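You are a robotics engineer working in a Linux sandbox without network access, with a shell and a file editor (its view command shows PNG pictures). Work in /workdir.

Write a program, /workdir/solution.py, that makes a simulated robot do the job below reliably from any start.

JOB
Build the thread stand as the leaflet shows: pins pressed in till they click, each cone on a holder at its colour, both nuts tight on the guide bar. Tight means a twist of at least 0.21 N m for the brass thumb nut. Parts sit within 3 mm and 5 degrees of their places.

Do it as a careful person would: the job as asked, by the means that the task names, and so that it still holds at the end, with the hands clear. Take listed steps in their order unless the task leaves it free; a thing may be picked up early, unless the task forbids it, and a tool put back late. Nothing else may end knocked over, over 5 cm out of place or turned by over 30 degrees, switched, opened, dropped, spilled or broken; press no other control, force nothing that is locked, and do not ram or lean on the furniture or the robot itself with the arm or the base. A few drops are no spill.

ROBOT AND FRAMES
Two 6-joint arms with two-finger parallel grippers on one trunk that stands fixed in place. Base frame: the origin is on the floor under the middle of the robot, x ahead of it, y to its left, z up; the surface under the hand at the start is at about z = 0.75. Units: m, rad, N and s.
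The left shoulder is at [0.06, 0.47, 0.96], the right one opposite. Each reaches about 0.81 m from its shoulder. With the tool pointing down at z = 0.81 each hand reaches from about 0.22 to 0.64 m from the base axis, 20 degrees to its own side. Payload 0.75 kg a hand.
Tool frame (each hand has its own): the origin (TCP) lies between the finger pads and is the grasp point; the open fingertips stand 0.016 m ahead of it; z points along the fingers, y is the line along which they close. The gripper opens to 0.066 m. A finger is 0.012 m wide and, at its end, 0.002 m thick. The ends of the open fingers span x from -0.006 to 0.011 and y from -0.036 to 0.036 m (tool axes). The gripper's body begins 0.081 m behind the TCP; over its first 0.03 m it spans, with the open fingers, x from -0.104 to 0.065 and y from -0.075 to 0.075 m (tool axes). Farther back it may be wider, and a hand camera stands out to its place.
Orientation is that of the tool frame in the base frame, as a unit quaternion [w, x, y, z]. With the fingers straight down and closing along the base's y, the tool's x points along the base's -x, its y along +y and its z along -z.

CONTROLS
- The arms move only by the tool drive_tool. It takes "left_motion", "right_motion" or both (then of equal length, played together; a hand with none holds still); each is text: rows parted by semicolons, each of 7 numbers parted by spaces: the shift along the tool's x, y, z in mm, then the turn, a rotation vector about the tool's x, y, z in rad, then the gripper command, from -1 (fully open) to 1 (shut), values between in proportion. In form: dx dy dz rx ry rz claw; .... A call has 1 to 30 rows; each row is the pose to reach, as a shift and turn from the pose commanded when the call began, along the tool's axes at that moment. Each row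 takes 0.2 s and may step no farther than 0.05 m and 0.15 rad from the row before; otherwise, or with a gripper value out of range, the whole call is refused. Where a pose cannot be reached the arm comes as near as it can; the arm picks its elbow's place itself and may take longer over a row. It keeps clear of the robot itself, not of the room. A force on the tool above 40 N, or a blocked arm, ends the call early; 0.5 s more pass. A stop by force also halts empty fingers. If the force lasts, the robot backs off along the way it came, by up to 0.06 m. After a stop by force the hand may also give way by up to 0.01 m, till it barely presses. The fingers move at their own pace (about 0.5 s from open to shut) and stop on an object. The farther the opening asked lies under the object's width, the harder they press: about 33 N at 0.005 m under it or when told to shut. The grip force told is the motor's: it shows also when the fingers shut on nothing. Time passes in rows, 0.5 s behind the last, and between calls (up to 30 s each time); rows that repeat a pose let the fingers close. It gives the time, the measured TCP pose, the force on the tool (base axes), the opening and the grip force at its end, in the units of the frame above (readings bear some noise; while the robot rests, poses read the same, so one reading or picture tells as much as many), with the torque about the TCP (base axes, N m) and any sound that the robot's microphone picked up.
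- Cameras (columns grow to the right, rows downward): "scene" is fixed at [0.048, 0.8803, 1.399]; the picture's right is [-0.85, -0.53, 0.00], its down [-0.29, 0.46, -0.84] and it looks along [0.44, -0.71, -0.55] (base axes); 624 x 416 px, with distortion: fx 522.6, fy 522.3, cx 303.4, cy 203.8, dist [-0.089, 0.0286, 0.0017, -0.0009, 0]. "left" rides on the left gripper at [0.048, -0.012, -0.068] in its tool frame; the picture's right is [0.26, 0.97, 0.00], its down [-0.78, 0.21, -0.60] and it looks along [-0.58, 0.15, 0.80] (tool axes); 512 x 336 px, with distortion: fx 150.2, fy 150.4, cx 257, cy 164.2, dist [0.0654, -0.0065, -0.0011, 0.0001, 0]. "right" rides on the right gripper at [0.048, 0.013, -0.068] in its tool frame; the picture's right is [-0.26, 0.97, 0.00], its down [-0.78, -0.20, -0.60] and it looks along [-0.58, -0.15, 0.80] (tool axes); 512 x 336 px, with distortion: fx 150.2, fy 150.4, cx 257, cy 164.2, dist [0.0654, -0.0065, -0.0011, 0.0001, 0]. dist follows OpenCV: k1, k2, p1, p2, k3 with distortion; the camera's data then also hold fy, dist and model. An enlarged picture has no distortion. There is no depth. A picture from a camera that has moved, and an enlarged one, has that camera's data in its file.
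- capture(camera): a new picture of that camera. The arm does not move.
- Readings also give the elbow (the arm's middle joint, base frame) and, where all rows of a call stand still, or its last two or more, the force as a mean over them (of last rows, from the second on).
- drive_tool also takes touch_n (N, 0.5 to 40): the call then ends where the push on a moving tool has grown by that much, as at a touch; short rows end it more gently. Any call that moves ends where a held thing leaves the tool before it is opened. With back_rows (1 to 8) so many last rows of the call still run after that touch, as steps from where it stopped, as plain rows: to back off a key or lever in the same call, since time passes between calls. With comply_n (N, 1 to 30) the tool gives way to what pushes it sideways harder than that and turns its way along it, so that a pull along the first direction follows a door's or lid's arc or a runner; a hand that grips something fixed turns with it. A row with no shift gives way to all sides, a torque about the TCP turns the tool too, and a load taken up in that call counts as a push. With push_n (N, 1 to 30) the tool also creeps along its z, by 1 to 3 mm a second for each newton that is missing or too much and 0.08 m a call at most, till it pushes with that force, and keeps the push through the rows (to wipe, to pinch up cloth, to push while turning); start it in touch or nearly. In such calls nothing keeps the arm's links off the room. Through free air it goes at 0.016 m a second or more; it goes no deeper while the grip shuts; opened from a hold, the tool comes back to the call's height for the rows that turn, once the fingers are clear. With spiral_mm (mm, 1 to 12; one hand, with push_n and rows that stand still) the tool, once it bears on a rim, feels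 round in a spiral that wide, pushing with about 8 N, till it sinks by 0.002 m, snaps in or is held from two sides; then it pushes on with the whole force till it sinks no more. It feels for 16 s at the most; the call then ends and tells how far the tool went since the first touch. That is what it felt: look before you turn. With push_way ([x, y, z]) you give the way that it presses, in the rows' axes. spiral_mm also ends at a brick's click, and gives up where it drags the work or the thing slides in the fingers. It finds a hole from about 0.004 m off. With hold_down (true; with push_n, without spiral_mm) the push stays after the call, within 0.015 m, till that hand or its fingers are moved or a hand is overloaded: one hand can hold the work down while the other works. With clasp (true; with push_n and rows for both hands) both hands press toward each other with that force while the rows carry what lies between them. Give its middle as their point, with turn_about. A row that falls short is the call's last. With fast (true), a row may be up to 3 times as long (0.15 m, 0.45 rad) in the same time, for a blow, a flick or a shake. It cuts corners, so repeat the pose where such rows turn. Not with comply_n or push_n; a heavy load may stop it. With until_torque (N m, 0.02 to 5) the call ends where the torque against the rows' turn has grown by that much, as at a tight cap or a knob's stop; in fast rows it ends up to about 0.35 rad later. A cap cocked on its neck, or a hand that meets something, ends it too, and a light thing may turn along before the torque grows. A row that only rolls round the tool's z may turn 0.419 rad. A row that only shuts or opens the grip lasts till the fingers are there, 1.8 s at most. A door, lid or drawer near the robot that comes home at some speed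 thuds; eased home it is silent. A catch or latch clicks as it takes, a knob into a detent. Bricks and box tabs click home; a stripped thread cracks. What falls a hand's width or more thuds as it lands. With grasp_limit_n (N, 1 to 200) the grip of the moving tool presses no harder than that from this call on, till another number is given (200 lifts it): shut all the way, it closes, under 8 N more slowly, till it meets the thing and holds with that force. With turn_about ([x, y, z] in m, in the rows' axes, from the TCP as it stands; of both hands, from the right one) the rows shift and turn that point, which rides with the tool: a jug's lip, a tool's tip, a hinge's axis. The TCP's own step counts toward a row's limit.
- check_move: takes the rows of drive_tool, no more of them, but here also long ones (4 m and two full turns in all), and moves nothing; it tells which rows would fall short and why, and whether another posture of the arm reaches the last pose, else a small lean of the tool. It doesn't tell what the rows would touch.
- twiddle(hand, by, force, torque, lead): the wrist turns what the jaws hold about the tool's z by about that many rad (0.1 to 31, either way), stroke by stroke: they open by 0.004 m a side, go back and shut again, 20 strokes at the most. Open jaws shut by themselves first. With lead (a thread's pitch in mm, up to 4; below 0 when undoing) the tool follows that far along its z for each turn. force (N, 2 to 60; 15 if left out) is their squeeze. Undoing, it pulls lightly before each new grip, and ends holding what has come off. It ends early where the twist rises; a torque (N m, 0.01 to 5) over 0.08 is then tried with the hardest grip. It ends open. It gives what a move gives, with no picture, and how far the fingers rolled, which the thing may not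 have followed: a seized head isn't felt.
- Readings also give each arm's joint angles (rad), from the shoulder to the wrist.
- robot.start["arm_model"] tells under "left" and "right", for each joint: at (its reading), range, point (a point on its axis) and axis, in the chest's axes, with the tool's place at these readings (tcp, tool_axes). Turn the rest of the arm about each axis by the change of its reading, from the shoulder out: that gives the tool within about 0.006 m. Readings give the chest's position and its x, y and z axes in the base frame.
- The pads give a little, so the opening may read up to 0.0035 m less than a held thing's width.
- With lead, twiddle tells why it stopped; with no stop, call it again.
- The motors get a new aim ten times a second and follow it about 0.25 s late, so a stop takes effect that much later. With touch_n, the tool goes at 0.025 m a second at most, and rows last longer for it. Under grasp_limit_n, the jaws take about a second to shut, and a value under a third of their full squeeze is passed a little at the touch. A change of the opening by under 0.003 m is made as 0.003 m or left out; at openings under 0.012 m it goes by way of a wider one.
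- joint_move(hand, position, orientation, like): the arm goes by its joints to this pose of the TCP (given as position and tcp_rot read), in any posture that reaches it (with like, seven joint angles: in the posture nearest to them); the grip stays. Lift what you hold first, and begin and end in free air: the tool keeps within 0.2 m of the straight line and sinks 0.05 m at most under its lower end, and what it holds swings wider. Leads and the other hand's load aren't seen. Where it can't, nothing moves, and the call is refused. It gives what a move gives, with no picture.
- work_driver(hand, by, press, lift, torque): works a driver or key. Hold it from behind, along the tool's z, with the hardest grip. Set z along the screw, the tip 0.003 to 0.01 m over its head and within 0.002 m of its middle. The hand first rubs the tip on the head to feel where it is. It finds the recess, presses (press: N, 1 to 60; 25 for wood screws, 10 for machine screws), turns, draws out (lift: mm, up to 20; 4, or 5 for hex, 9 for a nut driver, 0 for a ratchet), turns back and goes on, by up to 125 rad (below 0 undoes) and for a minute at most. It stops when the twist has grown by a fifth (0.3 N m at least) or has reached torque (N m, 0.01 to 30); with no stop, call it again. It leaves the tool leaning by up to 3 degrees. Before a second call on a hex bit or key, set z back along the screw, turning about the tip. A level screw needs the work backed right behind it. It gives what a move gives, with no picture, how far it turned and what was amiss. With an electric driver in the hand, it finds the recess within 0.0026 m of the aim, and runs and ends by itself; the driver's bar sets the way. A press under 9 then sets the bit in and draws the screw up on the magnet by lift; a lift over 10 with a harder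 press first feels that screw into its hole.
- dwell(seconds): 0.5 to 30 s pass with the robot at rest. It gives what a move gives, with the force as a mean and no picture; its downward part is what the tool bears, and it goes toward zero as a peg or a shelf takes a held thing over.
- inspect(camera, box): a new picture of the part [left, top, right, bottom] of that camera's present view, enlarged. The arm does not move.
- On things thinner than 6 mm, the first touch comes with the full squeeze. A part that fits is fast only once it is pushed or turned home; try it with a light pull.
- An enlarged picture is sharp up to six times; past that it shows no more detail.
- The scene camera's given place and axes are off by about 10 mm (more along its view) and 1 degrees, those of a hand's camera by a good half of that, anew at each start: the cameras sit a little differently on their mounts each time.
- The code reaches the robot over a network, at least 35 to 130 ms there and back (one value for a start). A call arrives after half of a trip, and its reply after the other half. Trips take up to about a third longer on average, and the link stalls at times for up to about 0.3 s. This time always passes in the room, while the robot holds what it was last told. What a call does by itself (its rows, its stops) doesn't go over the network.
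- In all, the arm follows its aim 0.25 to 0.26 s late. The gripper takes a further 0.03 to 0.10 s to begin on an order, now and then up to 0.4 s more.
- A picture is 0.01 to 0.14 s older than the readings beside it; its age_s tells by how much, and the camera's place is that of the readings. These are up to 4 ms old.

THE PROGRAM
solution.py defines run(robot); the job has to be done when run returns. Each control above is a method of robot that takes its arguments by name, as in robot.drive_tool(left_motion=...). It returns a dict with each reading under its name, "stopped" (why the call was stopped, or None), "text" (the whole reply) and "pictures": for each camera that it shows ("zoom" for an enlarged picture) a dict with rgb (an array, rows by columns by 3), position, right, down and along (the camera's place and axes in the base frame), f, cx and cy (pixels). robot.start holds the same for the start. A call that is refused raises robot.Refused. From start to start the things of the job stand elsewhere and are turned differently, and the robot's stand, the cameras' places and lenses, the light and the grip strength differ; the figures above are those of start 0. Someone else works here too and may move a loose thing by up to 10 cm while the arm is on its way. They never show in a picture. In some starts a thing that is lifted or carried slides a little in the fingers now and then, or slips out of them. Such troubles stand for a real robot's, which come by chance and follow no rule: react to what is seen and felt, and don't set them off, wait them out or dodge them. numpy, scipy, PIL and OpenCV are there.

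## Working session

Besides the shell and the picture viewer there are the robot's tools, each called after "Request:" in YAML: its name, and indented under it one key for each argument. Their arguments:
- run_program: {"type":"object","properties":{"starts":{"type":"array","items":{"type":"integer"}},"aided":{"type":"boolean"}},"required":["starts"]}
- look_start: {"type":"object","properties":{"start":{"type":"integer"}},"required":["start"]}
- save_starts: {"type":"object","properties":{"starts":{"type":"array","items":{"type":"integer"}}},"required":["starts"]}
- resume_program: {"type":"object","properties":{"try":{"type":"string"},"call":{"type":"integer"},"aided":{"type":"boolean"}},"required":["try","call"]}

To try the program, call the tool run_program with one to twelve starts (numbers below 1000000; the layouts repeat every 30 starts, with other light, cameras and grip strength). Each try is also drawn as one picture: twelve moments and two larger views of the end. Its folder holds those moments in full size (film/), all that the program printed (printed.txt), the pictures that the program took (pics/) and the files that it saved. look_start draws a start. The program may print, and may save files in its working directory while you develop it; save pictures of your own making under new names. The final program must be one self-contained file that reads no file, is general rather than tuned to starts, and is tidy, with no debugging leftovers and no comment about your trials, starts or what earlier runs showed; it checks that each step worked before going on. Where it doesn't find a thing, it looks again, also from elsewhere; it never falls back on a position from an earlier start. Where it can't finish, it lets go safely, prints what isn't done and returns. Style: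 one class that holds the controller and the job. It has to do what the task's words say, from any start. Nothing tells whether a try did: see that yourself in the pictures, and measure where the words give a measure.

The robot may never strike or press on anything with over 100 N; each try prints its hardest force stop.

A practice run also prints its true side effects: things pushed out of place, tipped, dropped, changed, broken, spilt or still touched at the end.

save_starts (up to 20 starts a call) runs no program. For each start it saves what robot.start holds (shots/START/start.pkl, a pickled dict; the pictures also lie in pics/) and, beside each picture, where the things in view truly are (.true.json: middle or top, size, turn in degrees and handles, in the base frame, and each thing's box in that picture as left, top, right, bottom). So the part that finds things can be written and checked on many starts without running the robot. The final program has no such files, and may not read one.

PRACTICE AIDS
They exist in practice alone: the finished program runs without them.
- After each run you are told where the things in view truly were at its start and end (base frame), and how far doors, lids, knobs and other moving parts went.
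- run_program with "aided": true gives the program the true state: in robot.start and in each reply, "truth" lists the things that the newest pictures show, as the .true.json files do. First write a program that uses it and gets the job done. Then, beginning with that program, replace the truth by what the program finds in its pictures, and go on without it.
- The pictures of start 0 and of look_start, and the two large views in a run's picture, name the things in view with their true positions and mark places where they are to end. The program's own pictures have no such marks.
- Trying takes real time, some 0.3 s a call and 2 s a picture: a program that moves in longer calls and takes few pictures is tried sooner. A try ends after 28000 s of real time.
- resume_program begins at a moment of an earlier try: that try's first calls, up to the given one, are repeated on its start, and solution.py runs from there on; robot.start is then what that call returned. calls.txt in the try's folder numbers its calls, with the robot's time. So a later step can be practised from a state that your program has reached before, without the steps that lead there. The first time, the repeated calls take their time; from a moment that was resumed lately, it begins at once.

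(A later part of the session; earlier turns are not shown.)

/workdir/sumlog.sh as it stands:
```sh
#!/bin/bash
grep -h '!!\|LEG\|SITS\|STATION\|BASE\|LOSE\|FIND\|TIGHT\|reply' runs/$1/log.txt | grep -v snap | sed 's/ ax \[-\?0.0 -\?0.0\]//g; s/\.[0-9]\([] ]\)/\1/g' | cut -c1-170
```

Request:
run_program:
  starts: [30,33,37,58,71,115]

```text
start 30: the program ran to its end; ended at 1084 s after 764 calls; force stops 1, the hardest at 40 N; side effects: none; picture: runs/044_start30/film.png
truly, at the start (base frame, m): thread stand base middle [0.552, 0.068, 0.778], turned 83.0 degrees; cone holder middle [0.352, 0.316, 0.779], turned -89.0 degrees; red thread cone middle [0.511, 0.408, 0.811], turned -89.0 degrees; cone holder middle [0.432, 0.317, 0.779], turned -89.0 degrees; yellow thread cone middle [0.351, 0.406, 0.811], turned -89.0 degrees; cone holder middle [0.512, 0.318, 0.779], turned -89.0 degrees; green thread cone middle [0.581, 0.538, 0.772], turned 10.0 degrees; cone holder middle [0.598, 0.295, 0.779], turned 15.0 degrees; blue thread cone middle [0.504, 0.512, 0.803], turned -177.0 degrees; square mast middle [0.417, -0.32, 0.861], turned -91.0 degrees; square mast middle [0.417, -0.384, 0.861], turned -91.0 degrees; thread guide bar middle [0.312, -0.255, 0.772], turned -91.0 degrees; spool pin middle [0.419, -0.124, 0.8], turned -91.0 degrees; spool pin middle [0.419, -0.169, 0.8], turned -91.0 degrees; spool pin middle [0.418, -0.214, 0.8], turned -91.0 degrees; spool pin middle [0.418, -0.259, 0.8], turned -91.0 degrees
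truly, at the end (base frame, m): thread stand base middle [0.322, 0.071, 0.778], turned 97.0 degrees; cone holder middle [0.33, 0.108, 0.787], turned -50.0 degrees; red thread cone middle [0.347, -0.034, 0.823], turned -143.0 degrees; cone holder middle [0.338, 0.037, 0.787], turned -122.0 degrees; yellow thread cone middle [0.338, 0.037, 0.823], turned -121.0 degrees; cone holder middle [0.322, 0.18, 0.787], turned -87.0 degrees; green thread cone middle [0.329, 0.108, 0.823], turned 45.0 degrees; cone holder middle [0.347, -0.035, 0.787], turned -65.0 degrees; blue thread cone middle [0.321, 0.179, 0.823], turned 145.0 degrees; square mast middle [0.29, -0.067, 0.869], turned 7.0 degrees; square mast middle [0.259, 0.2, 0.869], turned -83.0 degrees; thread guide bar middle [0.256, 0.061, 0.928], turned 105.0 degrees; brass thumb nut middle [0.366, -0.205, 0.766], turned -91.0 degrees; brass thumb nut middle [0.374, -0.258, 0.766], turned -167.0 degrees; mast board middle [0.369, -0.255, 0.768], turned -91.0 degrees; thread cone board middle [0.471, 0.363, 0.754], turned -89.0 degrees
443 c261 !! Setback a holder is not where it was
723 c504 !! Setback a mast does not go into its socket
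818 c590 !! Setback the mast meets nothing where it should
899 c652 !! Setback the right arm does not reach [0.289 0.082 0.983]
901 c653 !! Setback the right arm does not reach [ 0.208 -0.098  1.251]
902 c654 !! Setback the right arm does not reach [ 0.193 -0.129  1.276]
934 c681 !! Setback a bar sticks above its seat
938 c684 !! Setback the base is not where it was
941 c687 !! Setback the base is not where it was
1035 c736 !! Setback a bar sticks above its seat
1058 c754 !! Setback the right arm does not reach [0.276 0.068 0.987]
1060 c755 !! Setback a move was cut short: stopped in row 6 (right hand): the force on the tool passed its limit at 40 N (the readings are from after the stop); the commanded pose is now the measured one
1060 c755 !! Setback the right arm does not reach [ 0.228 -0.041  1.18 ]
1062 c756 !! Setback a move was cut short: stopped in row 6 (right hand): the held thing left the tool; the commanded pose is now the measured one
1068 c757 !! Setback the bar has slipped from the fingers
KeyError('bar')
done [4, 4, 4, 2, 0, 0] wall 1585 cpu 82 sim 1084.0

start 33: the program ran to its end; ended at 1348 s after 841 calls; force stops 0; side effects: none; picture: runs/044_start33/film.png
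truly, at the start (base frame, m): thread stand base middle [0.485, -0.057, 0.778], turned -107.0 degrees; cone holder middle [0.34, 0.175, 0.779], turned -90.0 degrees; red thread cone middle [0.5, 0.265, 0.811], turned -90.0 degrees; cone holder middle [0.42, 0.175, 0.779], turned -90.0 degrees; yellow thread cone middle [0.34, 0.265, 0.811], turned -90.0 degrees; cone holder middle [0.5, 0.175, 0.779], turned -90.0 degrees; green thread cone middle [0.673, 0.26, 0.802], turned -47.0 degrees; cone holder middle [0.58, 0.175, 0.779], turned -90.0 degrees; blue thread cone middle [0.442, 0.386, 0.803], turned -34.0 degrees; square mast middle [0.435, -0.48, 0.861], turned -90.0 degrees; square mast middle [0.435, -0.544, 0.861], turned -90.0 degrees; thread guide bar middle [0.329, -0.416, 0.772], turned -90.0 degrees; spool pin middle [0.435, -0.284, 0.8], turned -90.0 degrees; spool pin middle [0.435, -0.329, 0.8], turned -90.0 degrees; spool pin middle [0.435, -0.374, 0.8], turned -90.0 degrees; spool pin middle [0.435, -0.419, 0.8], turned -90.0 degrees
truly, at the end (base frame, m): thread stand base middle [0.351, -0.055, 0.778], turned -86.0 degrees; cone holder middle [0.346, -0.164, 0.787], turned -9.0 degrees; red thread cone middle [0.328, 0.052, 0.823], turned -120.0 degrees; cone holder middle [0.335, -0.02, 0.787], turned -101.0 degrees; yellow thread cone middle [0.335, -0.021, 0.823], turned -81.0 degrees; cone holder middle [0.33, 0.052, 0.787], turned -122.0 degrees; green thread cone middle [0.341, -0.092, 0.823], turned 142.0 degrees; cone holder middle [0.34, -0.092, 0.787], turned -168.0 degrees; blue thread cone middle [0.345, -0.164, 0.823], turned 31.0 degrees; square mast middle [0.388, 0.083, 0.869], turned 94.0 degrees; square mast middle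 [0.407, -0.187, 0.869], turned -87.0 degrees; thread guide bar middle [0.398, -0.051, 0.956], turned -86.0 degrees; brass thumb nut middle [0.388, 0.083, 0.968], turned 95.0 degrees; brass thumb nut middle [0.407, -0.187, 0.968], turned -71.0 degrees; mast board middle [0.385, -0.416, 0.768], turned -90.0 degrees; thread cone board middle [0.46, 0.22, 0.754], turned -90.0 degrees
114 c45 !! Setback a move was cut short: stopped in row 11 (left hand): the held thing left the tool; the commanded pose is now the measured one
432 c232 !! Setback a holder does not go on
679 c410 !! Setback a move was cut short: out of reach
680 c411 !! Setback a move was cut short: out of reach
689 c417 !! Setback a move was cut short: out of reach
691 c419 !! Setback a move was cut short: out of reach
692 c420 !! Setback a move was cut short: out of reach
694 c422 !! Setback a move was cut short: out of reach
695 c423 !! Setback a move was cut short: out of reach
697 c425 !! Setback a move was cut short: out of reach
698 c426 !! Setback a move was cut short: out of reach
700 c428 !! Setback a move was cut short: out of reach
702 c429 !! Setback a move was cut short: out of reach
704 c431 !! Setback a move was cut short: out of reach
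705 c432 !! Setback a move was cut short: out of reach
707 c434 !! Setback a move was cut short: out of reach
708 c435 !! Setback a move was cut short: out of reach
710 c437 !! Setback a move was cut short: out of reach
711 c438 !! Setback a move was cut short: out of reach
713 c440 !! Setback a move was cut short: out of reach
953 c628 !! Setback a nut is not where it was
994 c645 !! Setback a nut is not where it was
done [4, 4, 4, 2, 1, 2] wall 1965 cpu 88 sim 1347.7

start 37: the program ran to its end; ended at 1367 s after 840 calls; force stops 0; side effects: none; picture: runs/044_start37/film.png
truly, at the start (base frame, m): thread stand base middle [0.475, -0.05, 0.778], turned -91.0 degrees; cone holder middle [0.24, 0.175, 0.779], turned -90.0 degrees; red thread cone middle [0.409, 0.376, 0.803], turned -52.0 degrees; cone holder middle [0.32, 0.175, 0.779], turned -90.0 degrees; yellow thread cone middle [0.24, 0.265, 0.811], turned -90.0 degrees; cone holder middle [0.4, 0.175, 0.779], turned -90.0 degrees; green thread cone middle [0.499, 0.35, 0.803], turned 65.0 degrees; cone holder middle [0.48, 0.175, 0.779], turned -90.0 degrees; blue thread cone middle [0.334, 0.395, 0.772], turned -14.0 degrees; square mast middle [0.327, -0.486, 0.861], turned -93.0 degrees; square mast middle [0.324, -0.55, 0.861], turned -93.0 degrees; thread guide bar middle [0.225, -0.416, 0.772], turned -93.0 degrees; spool pin middle [0.338, -0.29, 0.8], turned -93.0 degrees; spool pin middle [0.335, -0.335, 0.8], turned -93.0 degrees; spool pin middle [0.333, -0.38, 0.8], turned -93.0 degrees; spool pin middle [0.33, -0.425, 0.8], turned -93.0 degrees
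truly, at the end (base frame, m): thread stand base middle [0.349, -0.061, 0.778], turned -79.0 degrees; cone holder middle [0.357, -0.169, 0.787], turned -33.0 degrees; red thread cone middle [0.315, 0.043, 0.823], turned -101.0 degrees; cone holder middle [0.315, 0.043, 0.787], turned -156.0 degrees; yellow thread cone middle [0.329, -0.028, 0.823], turned -63.0 degrees; cone holder middle [0.329, -0.028, 0.787], turned -109.0 degrees; green thread cone middle [0.343, -0.099, 0.823], turned 64.0 degrees; cone holder middle [0.343, -0.099, 0.787], turned -139.0 degrees; blue thread cone middle [0.356, -0.17, 0.823], turned -165.0 degrees; square mast middle [0.369, 0.081, 0.869], turned 100.0 degrees; square mast middle [0.421, -0.184, 0.869], turned -80.0 degrees; thread guide bar middle [0.395, -0.051, 0.956], turned 101.0 degrees; brass thumb nut middle [0.369, 0.081, 0.968], turned 65.0 degrees; brass thumb nut middle [0.421, -0.184, 0.968], turned 69.0 degrees; mast board middle [0.281, -0.419, 0.768], turned -93.0 degrees; thread cone board middle [0.36, 0.22, 0.754], turned -90.0 degrees
328 c180 !! Setback a cone has been moved
358 c192 !! Setback a cone has been moved
387 c204 !! Setback a cone has been moved
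416 c216 !! Setback a cone has been moved
446 c228 !! Setback a cone has been moved
475 c240 !! Setback a cone has been moved
504 c252 !! Setback a cone has been moved
1185 c738 !! Setback a nut is not where it was
done [4, 4, 4, 2, 1, 2] wall 1981 cpu 75 sim 1367.4

start 58: the program ran to its end; ended at 389 s after 217 calls; force stops 0; side effects: none; picture: runs/044_start58/film.png
truly, at the start (base frame, m): thread stand base middle [0.367, -0.053, 0.778], turned -60.0 degrees; cone holder middle [0.24, 0.175, 0.779], turned -90.0 degrees; red thread cone middle [0.429, 0.341, 0.803], turned -177.0 degrees; cone holder middle [0.32, 0.175, 0.779], turned -90.0 degrees; yellow thread cone middle [0.24, 0.265, 0.811], turned -90.0 degrees; cone holder middle [0.4, 0.175, 0.779], turned -90.0 degrees; green thread cone middle [0.48, 0.265, 0.811], turned -90.0 degrees; cone holder middle [0.48, 0.175, 0.779], turned -90.0 degrees; blue thread cone middle [0.383, 0.391, 0.772], turned 156.0 degrees; square mast middle [0.347, -0.494, 0.861], turned -91.0 degrees; square mast middle [0.346, -0.558, 0.861], turned -91.0 degrees; thread guide bar middle [0.243, -0.428, 0.772], turned -91.0 degrees; spool pin middle [0.352, -0.298, 0.8], turned -91.0 degrees; spool pin middle [0.351, -0.343, 0.8], turned -91.0 degrees; spool pin middle [0.35, -0.388, 0.8], turned -91.0 degrees; spool pin middle [0.349, -0.433, 0.8], turned -91.0 degrees
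truly, at the end (base frame, m): thread stand base middle [0.256, -0.074, 0.778], turned -91.0 degrees; cone holder middle [0.24, 0.175, 0.779], turned -90.0 degrees; red thread cone middle [0.429, 0.341, 0.803], turned -177.0 degrees; cone holder middle [0.32, 0.175, 0.779], turned -90.0 degrees; yellow thread cone middle [0.24, 0.265, 0.811], turned -90.0 degrees; cone holder middle [0.4, 0.175, 0.779], turned -90.0 degrees; green thread cone middle [0.48, 0.265, 0.811], turned -90.0 degrees; cone holder middle [0.48, 0.175, 0.779], turned -90.0 degrees; blue thread cone middle [0.383, 0.391, 0.772], turned 156.0 degrees; square mast middle [0.347, -0.494, 0.861], turned -91.0 degrees; square mast middle [0.346, -0.558, 0.861], turned -91.0 degrees; thread guide bar middle [0.243, -0.428, 0.772], turned -91.0 degrees; spool pin middle [0.244, 0.035, 0.796], turned -108.0 degrees; spool pin middle [0.256, 0.011, 0.772], turned 164.0 degrees; spool pin middle [0.243, -0.037, 0.796], turned 76.0 degrees; spool pin middle [0.244, -0.11, 0.796], turned 177.0 degrees
226 c117 !! Setback a pin is not where it was
360 c193 !! Setback a pin is out of reach
363 c195 !! Setback a pin is out of reach
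367 c197 !! Setback a pin is out of reach
369 c199 !! Setback a pin is out of reach
371 c201 !! Setback a pin is out of reach
374 c203 !! Setback a pin is out of reach
376 c205 !! Setback a pin is out of reach
378 c207 !! Setback a pin is out of reach
380 c209 !! Setback a pin is out of reach
382 c211 !! Setback a pin is out of reach
384 c213 !! Setback a pin is out of reach
386 c215 !! Setback a pin is out of reach
389 c217 !! Unfinished a pin could not be fitted
Unfinished('a pin could not be fitted')
done [3, 0, 0, 0, 0, 0] wall 437 cpu 31 sim 388.6

start 71: the program ran to its end; ended at 843 s after 572 calls; force stops 0; side effects: none; picture: runs/044_start71/film.png
truly, at the start (base frame, m): thread stand base middle [0.407, 0.093, 0.778], turned -3.0 degrees; cone holder middle [0.273, 0.36, 0.779], turned -88.0 degrees; red thread cone middle [0.449, 0.573, 0.803], turned -23.0 degrees; cone holder middle [0.353, 0.362, 0.779], turned -88.0 degrees; yellow thread cone middle [0.27, 0.45, 0.811], turned -88.0 degrees; cone holder middle [0.433, 0.365, 0.779], turned -88.0 degrees; green thread cone middle [0.545, 0.544, 0.803], turned 161.0 degrees; cone holder middle [0.516, 0.359, 0.779], turned -169.0 degrees; blue thread cone middle [0.317, 0.57, 0.803], turned 14.0 degrees; square mast middle [0.38, -0.281, 0.861], turned -97.0 degrees; square mast middle [0.372, -0.344, 0.861], turned -97.0 degrees; thread guide bar middle [0.283, -0.204, 0.772], turned -97.0 degrees; spool pin middle [0.404, -0.086, 0.8], turned -97.0 degrees; spool pin middle [0.399, -0.131, 0.8], turned -97.0 degrees; spool pin middle [0.393, -0.176, 0.8], turned -97.0 degrees; spool pin middle [0.387, -0.22, 0.8], turned -97.0 degrees
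truly, at the end (base frame, m): thread stand base middle [0.342, 0.136, 0.778], turned 47.0 degrees; cone holder middle [0.426, 0.206, 0.787], turned -88.0 degrees; red thread cone middle [0.278, 0.049, 0.823], turned -97.0 degrees; cone holder middle [0.376, 0.154, 0.787], turned 167.0 degrees; yellow thread cone middle [0.328, 0.1, 0.823], turned -177.0 degrees; cone holder middle [0.327, 0.101, 0.787], turned -157.0 degrees; green thread cone middle [0.376, 0.154, 0.823], turned 57.0 degrees; cone holder middle [0.278, 0.048, 0.787], turned -155.0 degrees; blue thread cone middle [0.426, 0.206, 0.823], turned -1.0 degrees; square mast middle [0.216, 0.07, 0.869], turned -43.0 degrees; square mast middle [0.4, 0.267, 0.869], turned -133.0 degrees; thread guide bar middle [0.282, -0.204, 0.772], turned -97.0 degrees; brass thumb nut middle [0.341, -0.161, 0.766], turned -97.0 degrees; brass thumb nut middle [0.319, -0.252, 0.766], turned -22.0 degrees; thread cone board middle [0.392, 0.408, 0.754], turned -88.0 degrees; mast board middle [0.338, -0.211, 0.768], turned -97.0 degrees
110 c45 !! Setback a move was cut short: stopped in row 13 (right hand): the held thing left the tool; the commanded pose is now the measured one
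162 c66 !! Setback a move was cut short: out of reach
215 c87 !! Setback a move was cut short: out of reach
812 c548 !! Setback a bar is out of reach
816 c550 !! Setback a bar is out of reach
819 c552 !! Setback a bar is out of reach
821 c554 !! Setback a bar is out of reach
824 c556 !! Setback a bar is out of reach
826 c558 !! Setback a bar is out of reach
828 c560 !! Setback a bar is out of reach
831 c562 !! Setback a bar is out of reach
834 c564 !! Setback a bar is out of reach
836 c566 !! Setback a bar is out of reach
838 c568 !! Setback a bar is out of reach
841 c570 !! Setback a bar is out of reach
843 c572 !! Unfinished a bar could not be fitted
Unfinished('a bar could not be fitted')
done [4, 4, 4, 2, 0, 0] wall 1063 cpu 65 sim 843.4

start 115: the program ran to its end; ended at 664 s after 452 calls; force stops 11, the hardest at 50 N; side effects: none; picture: runs/044_start115/film.png
truly, at the start (base frame, m): thread stand base middle [0.397, -0.017, 0.778], turned 141.0 degrees; cone holder middle [0.29, 0.225, 0.779], turned -90.0 degrees; red thread cone middle [0.45, 0.315, 0.811], turned -90.0 degrees; cone holder middle [0.37, 0.225, 0.779], turned -90.0 degrees; yellow thread cone middle [0.29, 0.315, 0.811], turned -90.0 degrees; cone holder middle [0.45, 0.225, 0.779], turned -90.0 degrees; green thread cone middle [0.537, 0.401, 0.803], turned -115.0 degrees; cone holder middle [0.579, 0.22, 0.778], turned 82.0 degrees; blue thread cone middle [0.359, 0.385, 0.807], turned -1.0 degrees; square mast middle [0.371, -0.43, 0.861], turned -92.0 degrees; square mast middle [0.369, -0.494, 0.861], turned -92.0 degrees; thread guide bar middle [0.268, -0.363, 0.772], turned -92.0 degrees; spool pin middle [0.378, -0.234, 0.8], turned -92.0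 degrees; spool pin middle [0.377, -0.279, 0.8], turned -92.0 degrees; spool pin middle [0.375, -0.324, 0.8], turned -92.0 degrees; spool pin middle [0.373, -0.369, 0.8], turned -92.0 degrees
truly, at the end (base frame, m): thread stand base middle [0.386, -0.052, 0.778], turned 141.0 degrees; cone holder middle [0.478, -0.11, 0.787], turned 174.0 degrees; red thread cone middle [0.477, -0.109, 0.823], turned 126.0 degrees; cone holder middle [0.366, -0.019, 0.787], turned 179.0 degrees; yellow thread cone middle [0.285, 0.419, 0.772], turned 46.0 degrees; cone holder middle [0.31, 0.026, 0.787], turned -9.0 degrees; green thread cone middle [0.537, 0.401, 0.803], turned -115.0 degrees; cone holder middle [0.423, -0.065, 0.787], turned 4.0 degrees; blue thread cone middle [0.36, 0.385, 0.807], turned 0.0 degrees; square mast middle [0.372, -0.43, 0.861], turned -92.0 degrees; square mast middle [0.369, -0.494, 0.861], turned -92.0 degrees; thread guide bar middle [0.268, -0.362, 0.772], turned -92.0 degrees; spool pin middle [0.31, 0.026, 0.796], turned -117.0 degrees; spool pin middle [0.366, -0.019, 0.796], turned -137.0 degrees; spool pin middle [0.423, -0.065, 0.796], turned 36.0 degrees; brass thumb nut middle [0.34, -0.331, 0.766], turned -170.0 degrees
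 !! Setback a move was cut short: stopped in row 8 (left hand): the held thing left the tool; the commanded pose is now the measured one
544 c347 !! Setback a move was cut short: stopped in row 1 (left hand): the force on the tool passed its limit at 46 N (the readings are from after the stop); the commanded pose is now the measured one
556 c357 !! Setback a move was cut short: stopped in row 6 (left hand): the force on the tool passed its limit at 44 N (the readings are from after the stop); the commanded pose is now the measured one
567 c367 !! Setback a move was cut short: stopped in row 7 (left hand): the force on the tool passed its limit at 44 N (the readings are from after the stop); the commanded pose is now the measured one
578 c377 !! Setback a move was cut short: stopped in row 7 (left hand): the force on the tool passed its limit at 45 N (the readings are from after the stop); the commanded pose is now the measured one
590 c388 !! Setback a move was cut short: stopped in row 1 (left hand): the force on the tool passed its limit at 44 N (the readings are from after the stop); the commanded pose is now the measured one
602 c398 !! Setback a move was cut short: stopped in row 6 (left hand): the force on the tool passed its limit at 45 N (the readings are from after the stop); the commanded pose is now the measured one
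613 c408 !! Setback a move was cut short: stopped in row 7 (left hand): the force on the tool passed its limit at 42 N (the readings are from after the stop); the commanded pose is now the measured one
625 c419 !! Setback a move was cut short: stopped in row 1 (left hand): the force on the tool passed its limit at 46 N (the readings are from after the stop); the commanded pose is now the measured one
637 c429 !! Setback a move was cut short: stopped in row 6 (left hand): the force on the tool passed its limit at 45 N (the readings are from after the stop); the commanded pose is now the measured one
648 c440 !! Setback a move was cut short: stopped in row 1 (left hand): the force on the tool passed its limit at 50 N (the readings are from after the stop); the commanded pose is now the measured one
661 c450 !! Setback a move was cut short: stopped in row 6 (left hand): the force on the tool passed its limit at 48 N (the readings are from after the stop); the commanded pose is now the measured one
664 c452 !! Unfinished a cone could not be fitted
Unfinished('a cone could not be fitted')
done [4, 4, 1, 0, 0, 0] wall 755 cpu 74 sim 663.8
```

```bash
cd /workdir && ./sumlog.sh 044_start30 | awk '$1>640' | cut -c1-200; awk '$1>=862 && $1<=945' runs/044_start30/log.txt | cut -c1-150
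```

```text
723 c504 !! Setback a mast does not go into its socket
748 c531   SITS mast True [-0 0 1] ax [0 0] yaw -2
748 c533  LEG mast [290 -53 767] ax [0 -0] yaw -91 cost 3 left grasp 137 [-91 15 -0] to 1 [286 215 767] ax [-0 -0] yaw -89
791 c569   SITS mast True [1 0 -0] ax [-0 -0] yaw 1
791 c570  LEG mast [418 -317 758] yaw -90 cost 3 right grasp 137 [-0 15 0] to 0 [289 -53 766] ax [-0 -0] yaw 1
818 c590 !! Setback the mast meets nothing where it should
843 c617   SITS mast True [0 1 -0] ax [0 0] yaw -0
843 c619  LEG bar [312 -252 768] yaw -90 cost 6 right grasp 13 [-90 30 0] to 0 [288 81 952] ax [-0 -0] yaw 91
899 c652 !! Setback the right arm does not reach [0.289 0.082 0.983]
901 c653 !! Setback the right arm does not reach [ 0.208 -0.098  1.251]
902 c654 !! Setback the right arm does not reach [ 0.193 -0.129  1.276]
913 c663  LEG bar [511 -141 750] yaw 90 cost 9 right grasp 13 [90 20 -0] to 0 [288 80 951] ax [0 0] yaw 91
934 c681 !! Setback a bar sticks above its seat
938 c684 !! Setback the base is not where it was
941 c687 !! Setback the base is not where it was
1009 c717  LEG bar [509 -139 749] yaw 91 cost 8 right grasp 13 [91 20 0] to 0 [278 69 952] yaw 95
1035 c736 !! Setback a bar sticks above its seat
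1058 c754 !! Setback the right arm does not reach [0.276 0.068 0.987]
1060 c755    reply drive_tool ['stops so far: 1, the hardest at 40 N', 'stopped in row 6 (right hand): the force on the tool passed its limit at 40 N (the readings are fr
1060 c755 !! Setback a move was cut short: stopped in row 6 (right hand): the force on the tool passed its limit at 40 N (the readings are from after the stop); the comma
1060 c755 !! Setback the right arm does not reach [ 0.228 -0.041  1.18 ]
1062 c756    reply drive_tool ['stops so far: 1, the hardest at 40 N', 'stopped in row 6 (right hand): the held thing left the tool; the commanded pose is now the measure
1062 c756 !! Setback a move was cut short: stopped in row 6 (right hand): the held thing left the tool; the commanded pose is now the measured one
1068 c757    reply drive_tool ['stops so far: 1, the hardest at 40 N']
1068 c757 !! Setback the bar has slipped from the fingers
1068 c757   LOSE bar grey None [509 -140 750] ax [-0 -0] yaw 91
1069 c758    reply drive_tool ['stops so far: 1, the hardest at 40 N']
1071 c759    reply drive_tool ['stops so far: 1, the hardest at 40 N']
1072 c760    reply drive_tool ['stops so far: 1, the hardest at 40 N']
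1078 c761    reply drive_tool ['stops so far: 1, the hardest at 40 N']
1084 c763    reply drive_tool ['stops so far: 1, the hardest at 40 N']
862 c629     move err [-0.8 -0.1 0.0] [0.1 0.1 -0.2] F [1 -1 -6] gap 0.0231
862 c630       #267 bar [315.5 -254.8 798.1] ax [0.1 1.0] yaw -90 sh 0.72 n 45 st 1.1 mv [-0.7 -0.0 -0.4]
862 c630       #268 bar [315.5 -254.8 798.0] ax [0.1 1.0] yaw -90 sh 0.72 n 46 st 1.0 mv [-0.7 -0.1 -0.4]
874 c632     travel right [0.288 0.080 1.001] [90 29 0] err [-1.3 0.5 -2.6] [-0.1 0.2 0.1] F [5 8 1] gap 0.0231
874 c633       #269 base n 28 sh 0.82 mv [-0.3 -1.1 -0.4 -0.3 0.1 -0.0]
874 c634       #270 bar [286.4 82.5 984.4] ax [-0.4 -0.7] yaw 91 sh 0.83 n 53 st 1.4 mv [-0.7 1.0 -0.8]
877 c636       #271 bar [290.2 81.2 967.8] ax [-0.5 -2.8] yaw 91 sh 0.86 n 54 st 1.6 mv [-0.2 0.2 -0.2]
880 c638       #272 bar [289.6 81.3 968.0] ax [-0.5 -2.8] yaw 91 sh 0.76 n 48 st 1.3 mv [0.5 0.3 0.4]
882 c640       #273 bar [289.4 80.0 966.9] ax [-0.3 -3.2] yaw 91 sh 0.77 n 47 st 1.5 mv [-0.1 0.2 -0.3]
885 c642       #274 bar [289.7 80.5 967.4] ax [-0.3 -3.2] yaw 91 sh 0.76 n 47 st 1.6 mv [-0.0 -0.0 -0.2]
888 c644       #275 bar [289.9 80.1 967.1] ax [-0.4 -3.3] yaw 90 sh 0.78 n 48 st 1.6 mv [0.2 0.4 -0.2]
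891 c646       #276 bar [290.2 82.4 966.6] ax [-0.1 -3.3] yaw 90 sh 0.77 n 48 st 1.5 mv [-0.2 0.2 0.2]
893 c648       #277 bar [290.0 79.2 966.9] ax [-0.2 -3.4] yaw 91 sh 0.78 n 49 st 1.7 mv [0.3 -0.1 0.1]
896 c650       #278 bar [289.2 79.3 970.2] ax [-0.1 -2.3] yaw 91 sh 0.80 n 50 st 0.9 mv [-0.4 0.0 0.2]
899 c652       #279 bar [289.8 79.7 969.9] ax [-0.2 -2.3] yaw 91 sh 0.79 n 49 st 0.8 mv [0.2 0.5 -0.1]
899 c652 !! Setback the right arm does not reach [0.289 0.082 0.983]
901 c653     move err [-0.6 -0.5 2.2] [0.4 -0.0 0.0] F [0 1 -3] gap 0.0231
901 c653 !! Setback the right arm does not reach [ 0.208 -0.098  1.251]
902 c654     move err [-1.1 -0.8 5.2] [0.3 -0.2 -0.1] F [-1 -2 -3] gap 0.0231
902 c654 !! Setback the right arm does not reach [ 0.193 -0.129  1.276]
903 c655     move err [-0.5 -0.8 4.3] [0.3 -0.1 -0.0] F [0 -1 -3] gap 0.0231
908 c656     travel right [0.512 -0.138 0.794] [90 9 2] err [0.4 -1.1 -2.4] [-0.3 -0.0 -0.1] F [2 1 1] gap 0.0231
908 c657       #280 bar [511.9 -141.8 775.1] ax [0.2 0.6] yaw 90 sh 0.84 n 54 st 1.8 mv [-0.4 -0.7 -2.5]
910 c658     move err [-0.2 -1.4 0.9] [-0.3 0.1 -0.2] F [-2 -1 9] gap 0.0231
910 c659     move err [0.2 0.1 -0.1] [0.2 0.0 0.0] F [2 0 10] gap 0.0231
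912 c660     grip [512.3 -139.0 764.9] F [-2 -1 10] gap 0.0354
913 c661     move err [1.1 0.1 -1.0] [-0.2 0.0 -0.0] F [0 0 -4] gap 0.036
913 c662       #281 bar [511.7 -141.1 750.1] ax [0.0 -0.4] yaw 90 sh 0.90 n 104 st 1.0 mv [-0.3 0.3 0.1]
913 c662 ADVANCE bar 0
913 c663  LEG bar [511.7 -141.1 750.1] ax [0.0 0.0] yaw 90 cost 9.0 right grasp 13 [90 20 -0] to 0 [288.7 80.2 951.6] ax [0.1 0.3] yaw 91
915 c664     travel right [0.512 -0.170 0.896] [90 20 -0] err [2.1 -0.2 0.3] [-0.1 -0.3 0.0] F [8 4 -0] gap 0.036
915 c666       #282 bar [512.1 -140.9 750.0] ax [-0.1 -0.4] yaw 90 sh 0.91 n 129 st 0.6 mv [0.4 0.2 -0.2]
917 c667     move err [0.3 -0.2 -1.2] [-0.3 0.1 -0.1] F [2 0 2] gap 0.036
917 c668       #283 bar [511.8 -141.6 749.4] ax [-0.1 -0.3] yaw 90 sh 0.84 n 120 st 0.6 mv [-0.3 -0.8 -0.6]
919 c669     move err [1.5 -1.9 3.2] [0.1 0.2 -0.1] F [-10 -6 10] gap 0.0366
920 c670     move err [2.4 -1.2 3.4] [0.3 -0.2 0.0] F [1 -2 15] gap 0.0367
921 c671     move err [2.5 -1.5 3.4] [0.3 -0.2 -0.6] F [1 -2 14] gap 0.0367
922 c672     grip [512.1 -141.7 765.3] F [-1 -3 14] gap 0.0231
923 c673     move err [-2.5 0.2 -4.0] [-0.4 -0.0 0.1] F [1 -1 -5] gap 0.0231
923 c674       #284 bar [509.4 -140.1 774.2] ax [-0.2 -1.5] yaw 90 sh 0.82 n 52 st 1.3 mv [-0.2 0.0 -0.8]
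929 c675     travel right [0.289 0.079 1.004] [90 18 -0] err [-3.9 -0.0 -3.5] [-0.3 0.2 0.2] F [-5 -10 -4] gap 0.0231
929 c676       #285 base n 27 sh 0.61 mv [-0.0 0.3 0.1 0.1 0.0 0.0]
929 c677       #286 bar [285.2 80.7 983.7] ax [0.1 -0.1] yaw 91 sh 0.87 n 55 st 0.8 mv [0.3 0.4 0.5]
932 c679       #287 bar [286.7 81.3 966.6] ax [0.3 -0.8] yaw 91 sh 0.81 n 51 st 0.7 mv [-0.2 0.4 -0.6]
933 c680     move err [-0.1 3.5 11.5] [1.7 -0.6 0.2] F [3 6 16] gap 0.0231
934 c681     move err [0.1 3.6 16.4] [2.1 -0.9 0.2] F [3 7 26] gap 0.0231
934 c681 !! Setback a bar sticks above its seat
936 c682     move err [2.5 -1.7 -29.0] [-4.1 1.4 -0.8] F [1 2 -5] gap 0.0231
938 c683     travel right [0.288 0.078 1.004] [90 18 -0] err [-1.9 1.4 0.3] [0.3 0.2 0.5] F [-7 -11 -4] gap 0.0231
938 c684       #288 base n 7 sh 0.20 mv [0.5 0.0 0.0 0.0 -0.1 -0.2]
938 c684       #289 base n 13 sh 0.41 mv [0.7 -5.7 -1.5 -1.2 -0.2 -0.2]
938 c684 !! Setback the base is not where it was
940 c685     move err [0.2 0.2 0.8] [-0.1 0.2 0.3] F [1 1 -5] gap 0.0231
941 c686     travel right [0.288 0.078 1.004] [90 18 -0] err [-0.6 0.1 0.1] [0.2 -0.2 0.4] F [-5 -10 -3] gap 0.0231
941 c687       #290 base n 12 sh 0.34 mv [0.5 -2.9 -1.0 -0.7 -0.1 -0.1]
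941 c687       #291 base n 16 sh 0.47 mv [0.3 -5.3 -1.6 -1.2 -0.1 -0.2]
941 c687 !! Setback the base is not where it was
943 c688     move err [0.8 1.0 2.7] [0.2 -0.1 0.1] F [3 6 -1] gap 0.0231
```

```bash
cd /workdir && cat dev/show.py | head -40; python3 dev/show.py runs/044_start30 '[270,275,286,287,288,290]' 2 1.25
```

```text
import sys; sys.path.insert(0,'/workdir/dev')
from off import *
ims=[];lab=[]
for i in eval(sys.argv[2]):
    d=load_kept(sys.argv[1],i); v=d['views'][-1]; im=bgr(v)
    if len(sys.argv)<6:
        if 'fit' in d: over(v,d['fit'][0],d['fit'][5].pose,im,balls=d['fit'][4])
        if 'base' in d:
            P=apply(d['base'][5].pose,BASE_EDGES[:,:3]); draw(v,project(v,P[unhidden(v,P,d['base'][4])]),scale=1,im=im,col=(0,0,255))
            if d['base'][5].count: draw(v,d['base'][5].pixels,scale=1,im=im)
    ims.append(im); lab.append(f"{i} {d['tag']}")
mont(ims,int(sys.argv[3]) if len(sys.argv)>3 else 3,'/workdir/v/a.png',float(sys.argv[4]) if len(sys.argv)>4 else 1,lab)
```

View /workdir/v/a.png

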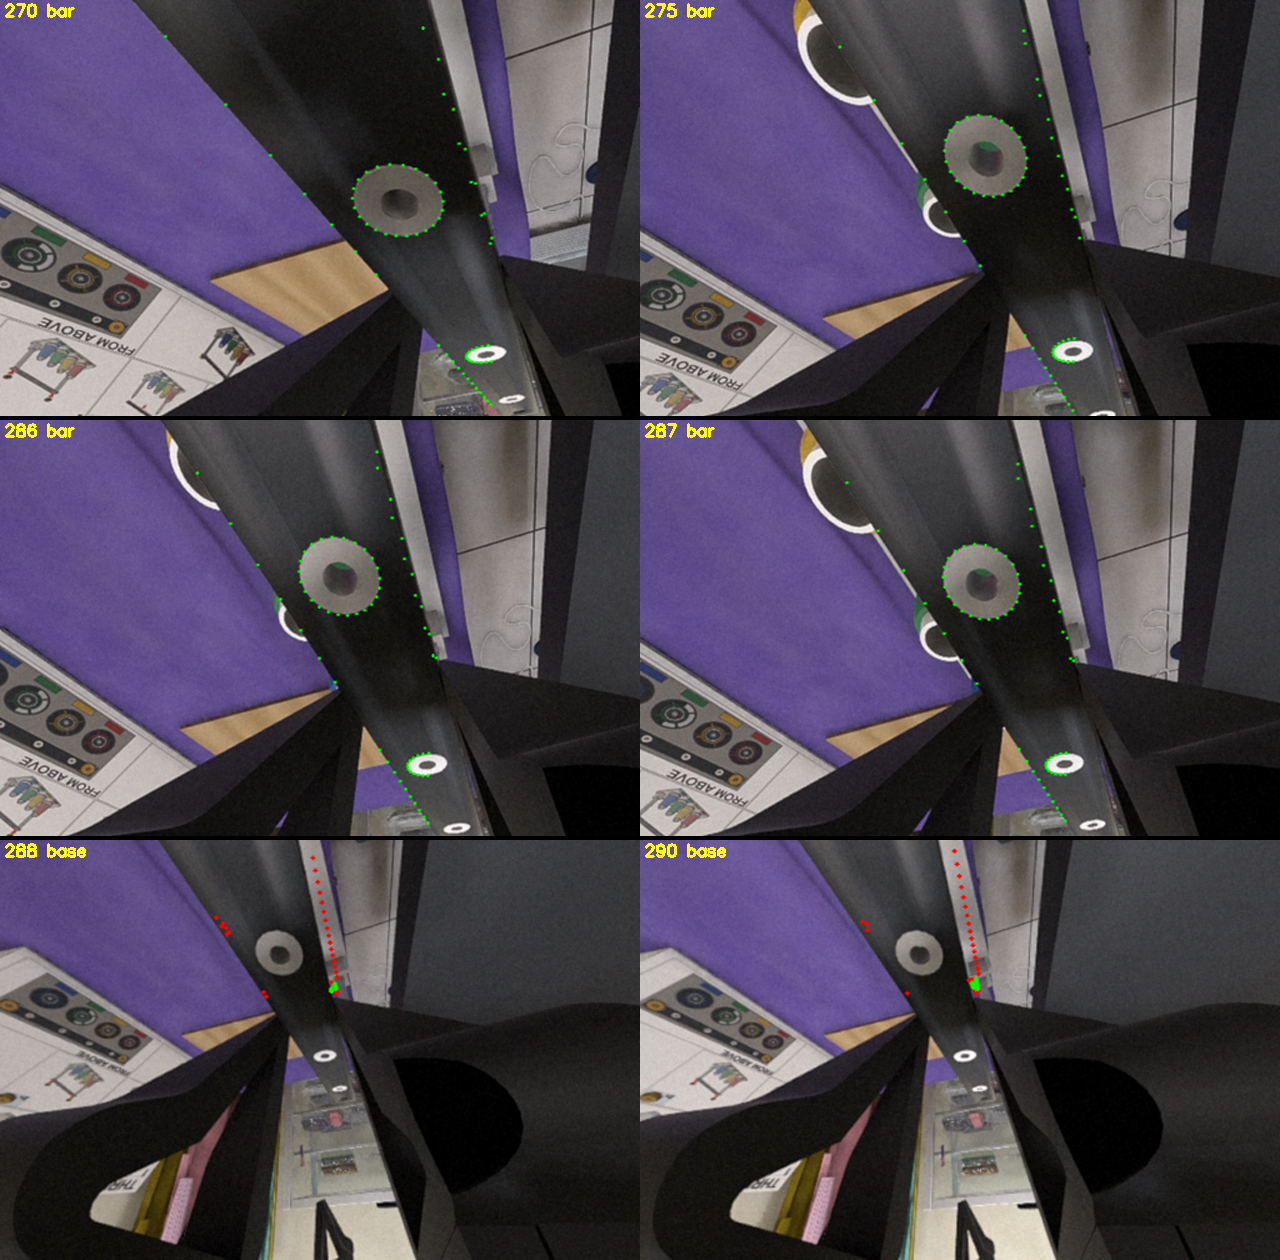

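```bash
cd /workdir && awk '$1>=652 && $1<=748' runs/044_start30/log.txt | grep -v 'base n' | cut -c1-130 | head -75; echo; awk '$1>=805 && $1<=822' runs/044_start30/log.txt | cut -c1-130
```

```text
658 c427     travel right [0.297 -0.047 0.960] [91 15 0] err [-1.8 -0.6 -2.5] [-0.2 0.0 -0.1] F [1 1 1] gap 0.0133
658 c430       #191 mast [294.7 -48.7 818.9] ax [-0.2 -0.3] yaw -90 sh 0.91 n 115 st 2.3 mv [-0.5 0.2 0.0]
659 c431     move err [-1.2 0.2 -2.0] [-0.0 0.3 -0.0] F [-6 -7 -2] gap 0.0133
663 c435   FELT [298.0 -42.4 942.2] F [0 1 10] gap 0.0133
665 c436     move err [0.3 -0.4 0.0] [-0.1 -0.2 0.4] F [5 6 -1] gap 0.0133
665 c438       #193 mast [299.7 -47.5 814.6] ax [-6.2 -6.0] yaw -88 sh 0.89 n 118 st 2.3 mv [-1.2 -3.3 -1.8]
666 c439     move err [0.3 -0.6 -0.1] [-0.1 -0.2 -0.1] F [3 6 -2] gap 0.0133
667 c442       #195 mast [296.0 -46.6 809.9] ax [-6.3 -6.7] yaw -89 sh 0.91 n 118 st 1.1 mv [-0.7 0.6 -0.7]
670 c445       #197 mast [290.0 -55.8 805.6] ax [-7.5 -6.5] yaw -89 sh 0.93 n 127 st 0.8 mv [0.6 -2.5 -0.7]
674 c447     move err [-0.2 0.9 0.4] [-0.1 -0.2 0.1] F [-4 -6 -3] gap 0.0133
674 c449       #199 mast [297.7 -55.1 822.5] ax [0.0 3.6] yaw -89 sh 0.92 n 132 st 2.2 mv [0.2 -8.5 -0.6]
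676 c450     move err [0.3 -0.1 -0.0] [-0.3 0.0 0.1] F [5 7 0] gap 0.0133
680 c454   FELT [298.5 -42.6 942.0] F [2 3 8] gap 0.0133
681 c455     move err [-1.3 1.0 0.6] [0.3 0.4 -0.2] F [4 7 -1] gap 0.0133
681 c457       #201 mast [298.0 -44.3 815.3] ax [-6.4 -5.6] yaw -89 sh 0.92 n 127 st 1.7 mv [-0.4 -2.3 -1.6]
682 c458     move err [0.1 -0.1 0.2] [-0.1 -0.0 0.1] F [3 7 -1] gap 0.0133
684 c461       #203 mast [298.0 -47.8 808.9] ax [-6.8 -6.9] yaw -89 sh 0.89 n 121 st 0.5 mv [0.2 0.2 -0.4]
687 c464       #205 mast [290.3 -56.2 806.3] ax [-7.6 -6.7] yaw -89 sh 0.84 n 118 st 1.0 mv [0.8 -2.2 -0.2]
691 c466     move err [0.0 -0.7 -0.1] [0.3 -0.0 -0.0] F [-5 -5 -4] gap 0.0133
691 c468       #207 mast [295.9 -56.4 822.1] ax [0.7 3.7] yaw -89 sh 0.90 n 136 st 2.8 mv [-1.6 -9.2 -0.5]
692 c469     move err [0.7 0.4 -0.7] [0.1 0.1 -0.2] F [6 6 -1] gap 0.0133
696 c473   FELT [299.7 -43.8 941.5] F [2 3 10] gap 0.0133
697 c474     move err [0.8 0.1 0.7] [0.1 -0.1 -0.1] F [5 5 -1] gap 0.0133
697 c476       #209 mast [301.8 -46.5 815.9] ax [-7.1 -5.8] yaw -89 sh 0.86 n 126 st 1.0 mv [0.6 -2.4 -1.1]
698 c477     move err [0.4 0.3 -0.1] [-0.3 -0.1 0.1] F [5 6 -2] gap 0.0133
700 c480       #211 mast [295.2 -48.3 809.2] ax [-6.5 -6.8] yaw -89 sh 0.91 n 131 st 0.4 mv [0.1 0.3 -0.4]
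703 c483       #213 mast [289.7 -56.2 806.2] ax [-7.1 -6.8] yaw -89 sh 0.88 n 127 st 0.7 mv [0.5 -2.0 -0.6]
707 c485     move err [-1.0 0.3 -0.3] [0.1 -0.1 0.1] F [-4 -5 -2] gap 0.0133
707 c487       #215 mast [295.8 -55.9 822.3] ax [0.3 3.8] yaw -89 sh 0.87 n 113 st 2.3 mv [-0.9 -8.6 -0.1]
708 c488     move err [-0.4 -0.1 -0.1] [0.0 -0.0 0.1] F [6 6 -2] gap 0.0133
712 c492   FELT [297.5 -46.4 941.1] F [2 1 8] gap 0.0133
713 c493     move err [1.3 -0.3 -1.2] [-0.2 0.2 -0.2] F [5 5 -1] gap 0.0133
713 c495       #217 mast [301.6 -47.7 814.3] ax [-6.8 -5.5] yaw -89 sh 0.80 n 97 st 0.9 mv [0.5 -2.3 -0.7]
714 c496     move err [-0.0 -0.6 -1.0] [-0.2 -0.1 -0.2] F [5 6 -2] gap 0.0133
716 c499       #219 mast [295.3 -47.6 810.1] ax [-6.7 -7.3] yaw -89 sh 0.90 n 110 st 0.4 mv [0.2 0.7 -0.4]
719 c502       #221 mast [289.0 -55.1 806.6] ax [-7.1 -7.3] yaw -88 sh 0.85 n 101 st 0.7 mv [0.7 -0.7 -0.6]
723 c504     move err [0.2 -0.6 0.6] [0.1 0.2 0.0] F [-5 -5 -2] gap 0.0133
723 c504 !! Setback a mast does not go into its socket
725 c505     move err [0.2 -0.8 0.2] [0.0 0.0 0.2] F [1 0 -6] gap 0.0133
727 c506     travel right [0.298 -0.049 0.959] [92 34 -1] err [-1.1 -0.7 0.3] [0.0 0.1 0.1] F [1 1 1] gap 0.0133
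727 c509       #224 mast [294.4 -54.8 823.1] ax [0.6 2.8] yaw -89 sh 0.89 n 97 st 2.0 mv [-1.5 -6.7 0.2]
728 c510     move err [-1.0 -0.1 0.4] [-0.1 -0.1 -0.1] F [6 6 -1] gap 0.0133
732 c514   FELT [296.6 -47.0 940.6] F [-0 -1 9] gap 0.0133
733 c515     move err [1.1 0.6 0.6] [0.1 -0.1 0.2] F [5 5 -2] gap 0.0133
733 c517       #226 mast [301.5 -45.4 816.6] ax [-7.1 -6.5] yaw -89 sh 0.83 n 89 st 0.5 mv [0.4 -1.5 -0.2]
734 c518     move err [-0.1 1.5 2.5] [0.4 -0.1 -0.1] F [2 2 2] gap 0.0133
736 c521       #228 mast [296.6 -47.8 809.3] ax [-6.8 -7.1] yaw -89 sh 0.89 n 96 st 0.4 mv [-0.0 0.3 0.0]
739 c524       #230 mast [290.8 -52.8 803.5] ax [-8.0 -8.6] yaw -88 sh 0.83 n 95 st 2.8 mv [2.6 4.4 0.9]
744 c526     move err [1.1 0.9 2.8] [0.4 -0.0 -0.3] F [1 1 6] gap 0.0133
744 c527     move err [0.2 -0.1 -0.1] [0.2 0.1 -0.0] F [2 2 5] gap 0.0133
746 c528     grip [291.0 -56.7 899.4] F [1 2 3] gap 0.0362
748 c529     move err [0.7 -0.2 0.4] [-0.0 -0.0 0.1] F [0 0 -4] gap 0.0362
748 c531       #233 mast [290.9 -53.6 767.8] ax [0.3 -0.3] yaw -91 sh 0.88 n 143 st 2.1 mv [0.1 0.7 1.1]
748 c531   SITS mast True [-0.7 0.1 1.1] ax [0.1 0.5] yaw -2
748 c531 ADVANCE mast 1
748 c533  LEG mast [290.9 -53.6 767.8] ax [0.3 -0.3] yaw -91 cost 3.2 left grasp 137 [-91 15 -0] to 1 [286.7 215.6 767.6] ax [-0.2

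810 c579     travel right [0.296 -0.048 0.959] [91 17 -0] err [-0.2 4.9 10.7] [1.4 -0.3 -0.0] F [3 4 15] gap 0.0133
810 c580       #251 base n 81 sh 0.84 mv [1.7 0.1 0.3 -0.2 0.0 0.1]
810 c582       #252 mast [295.7 -37.9 834.0] ax [-0.2 -1.7] yaw 0 sh 0.82 n 104 st 1.4 mv [-0.8 0.8 0.8]
810 c582       #253 base n 35 sh 0.71 mv [-0.2 -0.1 0.0 -0.0 -0.0 0.1]
812 c583     move err [-0.9 5.5 17.6] [2.5 -1.2 -0.1] F [0 3 25] gap 0.0134
818 c590 !! Setback the mast meets nothing where it should
820 c591     move err [-0.1 -6.9 -30.2] [-4.1 1.4 0.2] F [0 1 -5] gap 0.0133
822 c592     travel right [0.298 -0.047 0.958] [92 17 -0] err [0.8 -0.2 0.5] [-0.0 0.4 0.2] F [1 1 2] gap 0.0133
822 c593       #254 base n 86 sh 0.92 mv [0.2 0.5 -0.1 0.0 0.1 -0.2]
822 c595       #255 mast [297.1 -38.8 822.5] ax [0.6 -2.8] yaw 1 sh 0.87 n 99 st 2.0 mv [-0.6 8.4 -0.3]
822 c595       #256 base n 32 sh 0.71 mv [-0.4 0.4 0.0 0.0 0.0 0.2]
```

```bash
cd /workdir && python3 dev/show.py runs/044_start30 '[195,197,199,205,228,230]' 3 0.85; awk '$1>=658 && $1<=674' runs/044_start30/log.txt | grep  'base n' | cut -c1-130; grep -h 'LEG mast' runs/044_start30/log.txt
```

```text
658 c428       #190 base n 78 sh 0.89 mv [0.3 0.7 0.7 -0.2 0.1 -0.0]
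658 c430       #192 base n 26 sh 0.76 mv [-0.2 0.3 0.0 0.0 -0.0 0.1]
665 c438       #194 base n 29 sh 0.76 mv [0.1 -0.5 0.0 -0.0 -0.0 0.0]
667 c442       #196 base n 29 sh 0.78 mv [-0.5 0.0 -0.0 -0.0 0.0 -0.1]
670 c445       #198 base n 21 sh 0.64 mv [0.3 -0.2 0.0 -0.0 0.0 -0.0]
674 c449       #200 base n 26 sh 0.84 mv [0.4 0.6 0.0 0.0 0.0 0.1]
636 c416  LEG mast [418.0 -381.0 758.0] ax [0.0 0.0] yaw -90 cost 6.5 right grasp 137 [90 15 0] to 0 [290.7 -54.5 765.4] ax [-0.2 -0.1] yaw -89
748 c533  LEG mast [290.9 -53.6 767.8] ax [0.3 -0.3] yaw -91 cost 3.2 left grasp 137 [-91 15 -0] to 1 [286.7 215.6 767.6] ax [-0.2 -0.2] yaw -89
791 c570  LEG mast [418.0 -317.0 758.0] ax [0.0 0.0] yaw -90 cost 3.1 right grasp 137 [-0 15 0] to 0 [289.7 -53.7 766.3] ax [-0.1 -0.0] yaw 1
```

View /workdir/v/a.png

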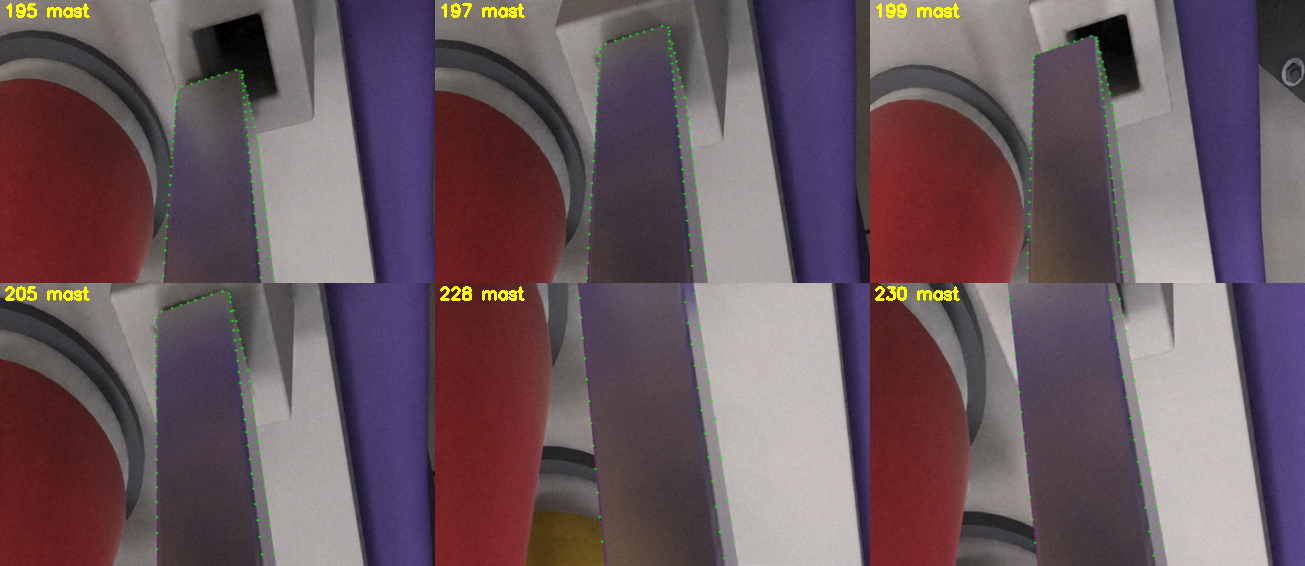

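```bash
cd /workdir && awk '$1>=791 && $1<=811' runs/044_start30/log.txt | grep -v 'base n' | cut -c1-130; python3 dev/show.py runs/044_start30 '[250,252,255]' 3 0.85; for s in 30 33 37 71; do echo $s $(grep -h 'FELT\|SITS mast' runs/044_start$s/log.txt | awk '{printf "%s ", $3}'); done
```

```text
791 c567     move err [0.8 -0.3 0.0] [0.2 -0.3 0.1] F [0 -2 -2] gap 0.0362
791 c569       #247 mast [286.7 214.7 766.3] ax [-0.3 0.2] yaw -88 sh 0.83 n 137 st 1.5 mv [0.6 -1.6 -0.1]
791 c569   SITS mast True [1.6 0.6 -0.1] ax [-0.2 -0.2] yaw 1
791 c569 ADVANCE mast 0
791 c570  LEG mast [418.0 -317.0 758.0] ax [0.0 0.0] yaw -90 cost 3.1 right grasp 137 [-0 15 0] to 0 [289.7 -53.7 766.3] ax [-0.1 
796 c571     travel left [0.370 0.420 1.080] [-6 17 -0] err [0.3 0.4 1.1] [0.1 -0.0 -0.0] F [1 -1 -4] gap 0.0362
798 c572     travel right [0.401 -0.317 1.000] [-0 15 0] err [0.4 -0.3 -0.7] [-0.2 -0.2 0.1] F [-6 -3 -2] gap 0.0362
798 c574       #248 mast [419.9 -318.4 758.2] ax [1.2 -0.3] yaw -91 sh 0.84 n 147 st 2.5 mv [1.9 -1.4 0.2]
800 c575     move err [0.0 0.7 -0.5] [0.3 0.1 0.2] F [2 0 2] gap 0.0362
802 c576     grip [423.0 -319.0 894.2] F [-0 0 4] gap 0.0133
804 c577     move err [0.0 -0.1 -1.5] [-0.1 0.1 -0.3] F [1 -0 -5] gap 0.0133
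804 c578       #249 mast [415.5 -318.2 811.0] ax [3.5 -0.5] yaw -92 sh 0.71 n 75 st 1.8 mv [-4.6 -0.2 -0.3]
804 c578       #250 mast [415.4 -318.3 811.2] ax [3.6 -0.5] yaw -92 sh 0.73 n 77 st 1.4 mv [-4.6 -0.2 -0.0]
810 c579     travel right [0.296 -0.048 0.959] [91 17 -0] err [-0.2 4.9 10.7] [1.4 -0.3 -0.0] F [3 4 15] gap 0.0133
810 c582       #252 mast [295.7 -37.9 834.0] ax [-0.2 -1.7] yaw 0 sh 0.82 n 104 st 1.4 mv [-0.8 0.8 0.8]
30 FELT FELT FELT FELT FELT SITS FELT SITS FELT SITS
33 FELT SITS FELT FELT SITS
37 FELT SITS FELT SITS
71 FELT SITS FELT FELT SITS FELT FELT SITS
```

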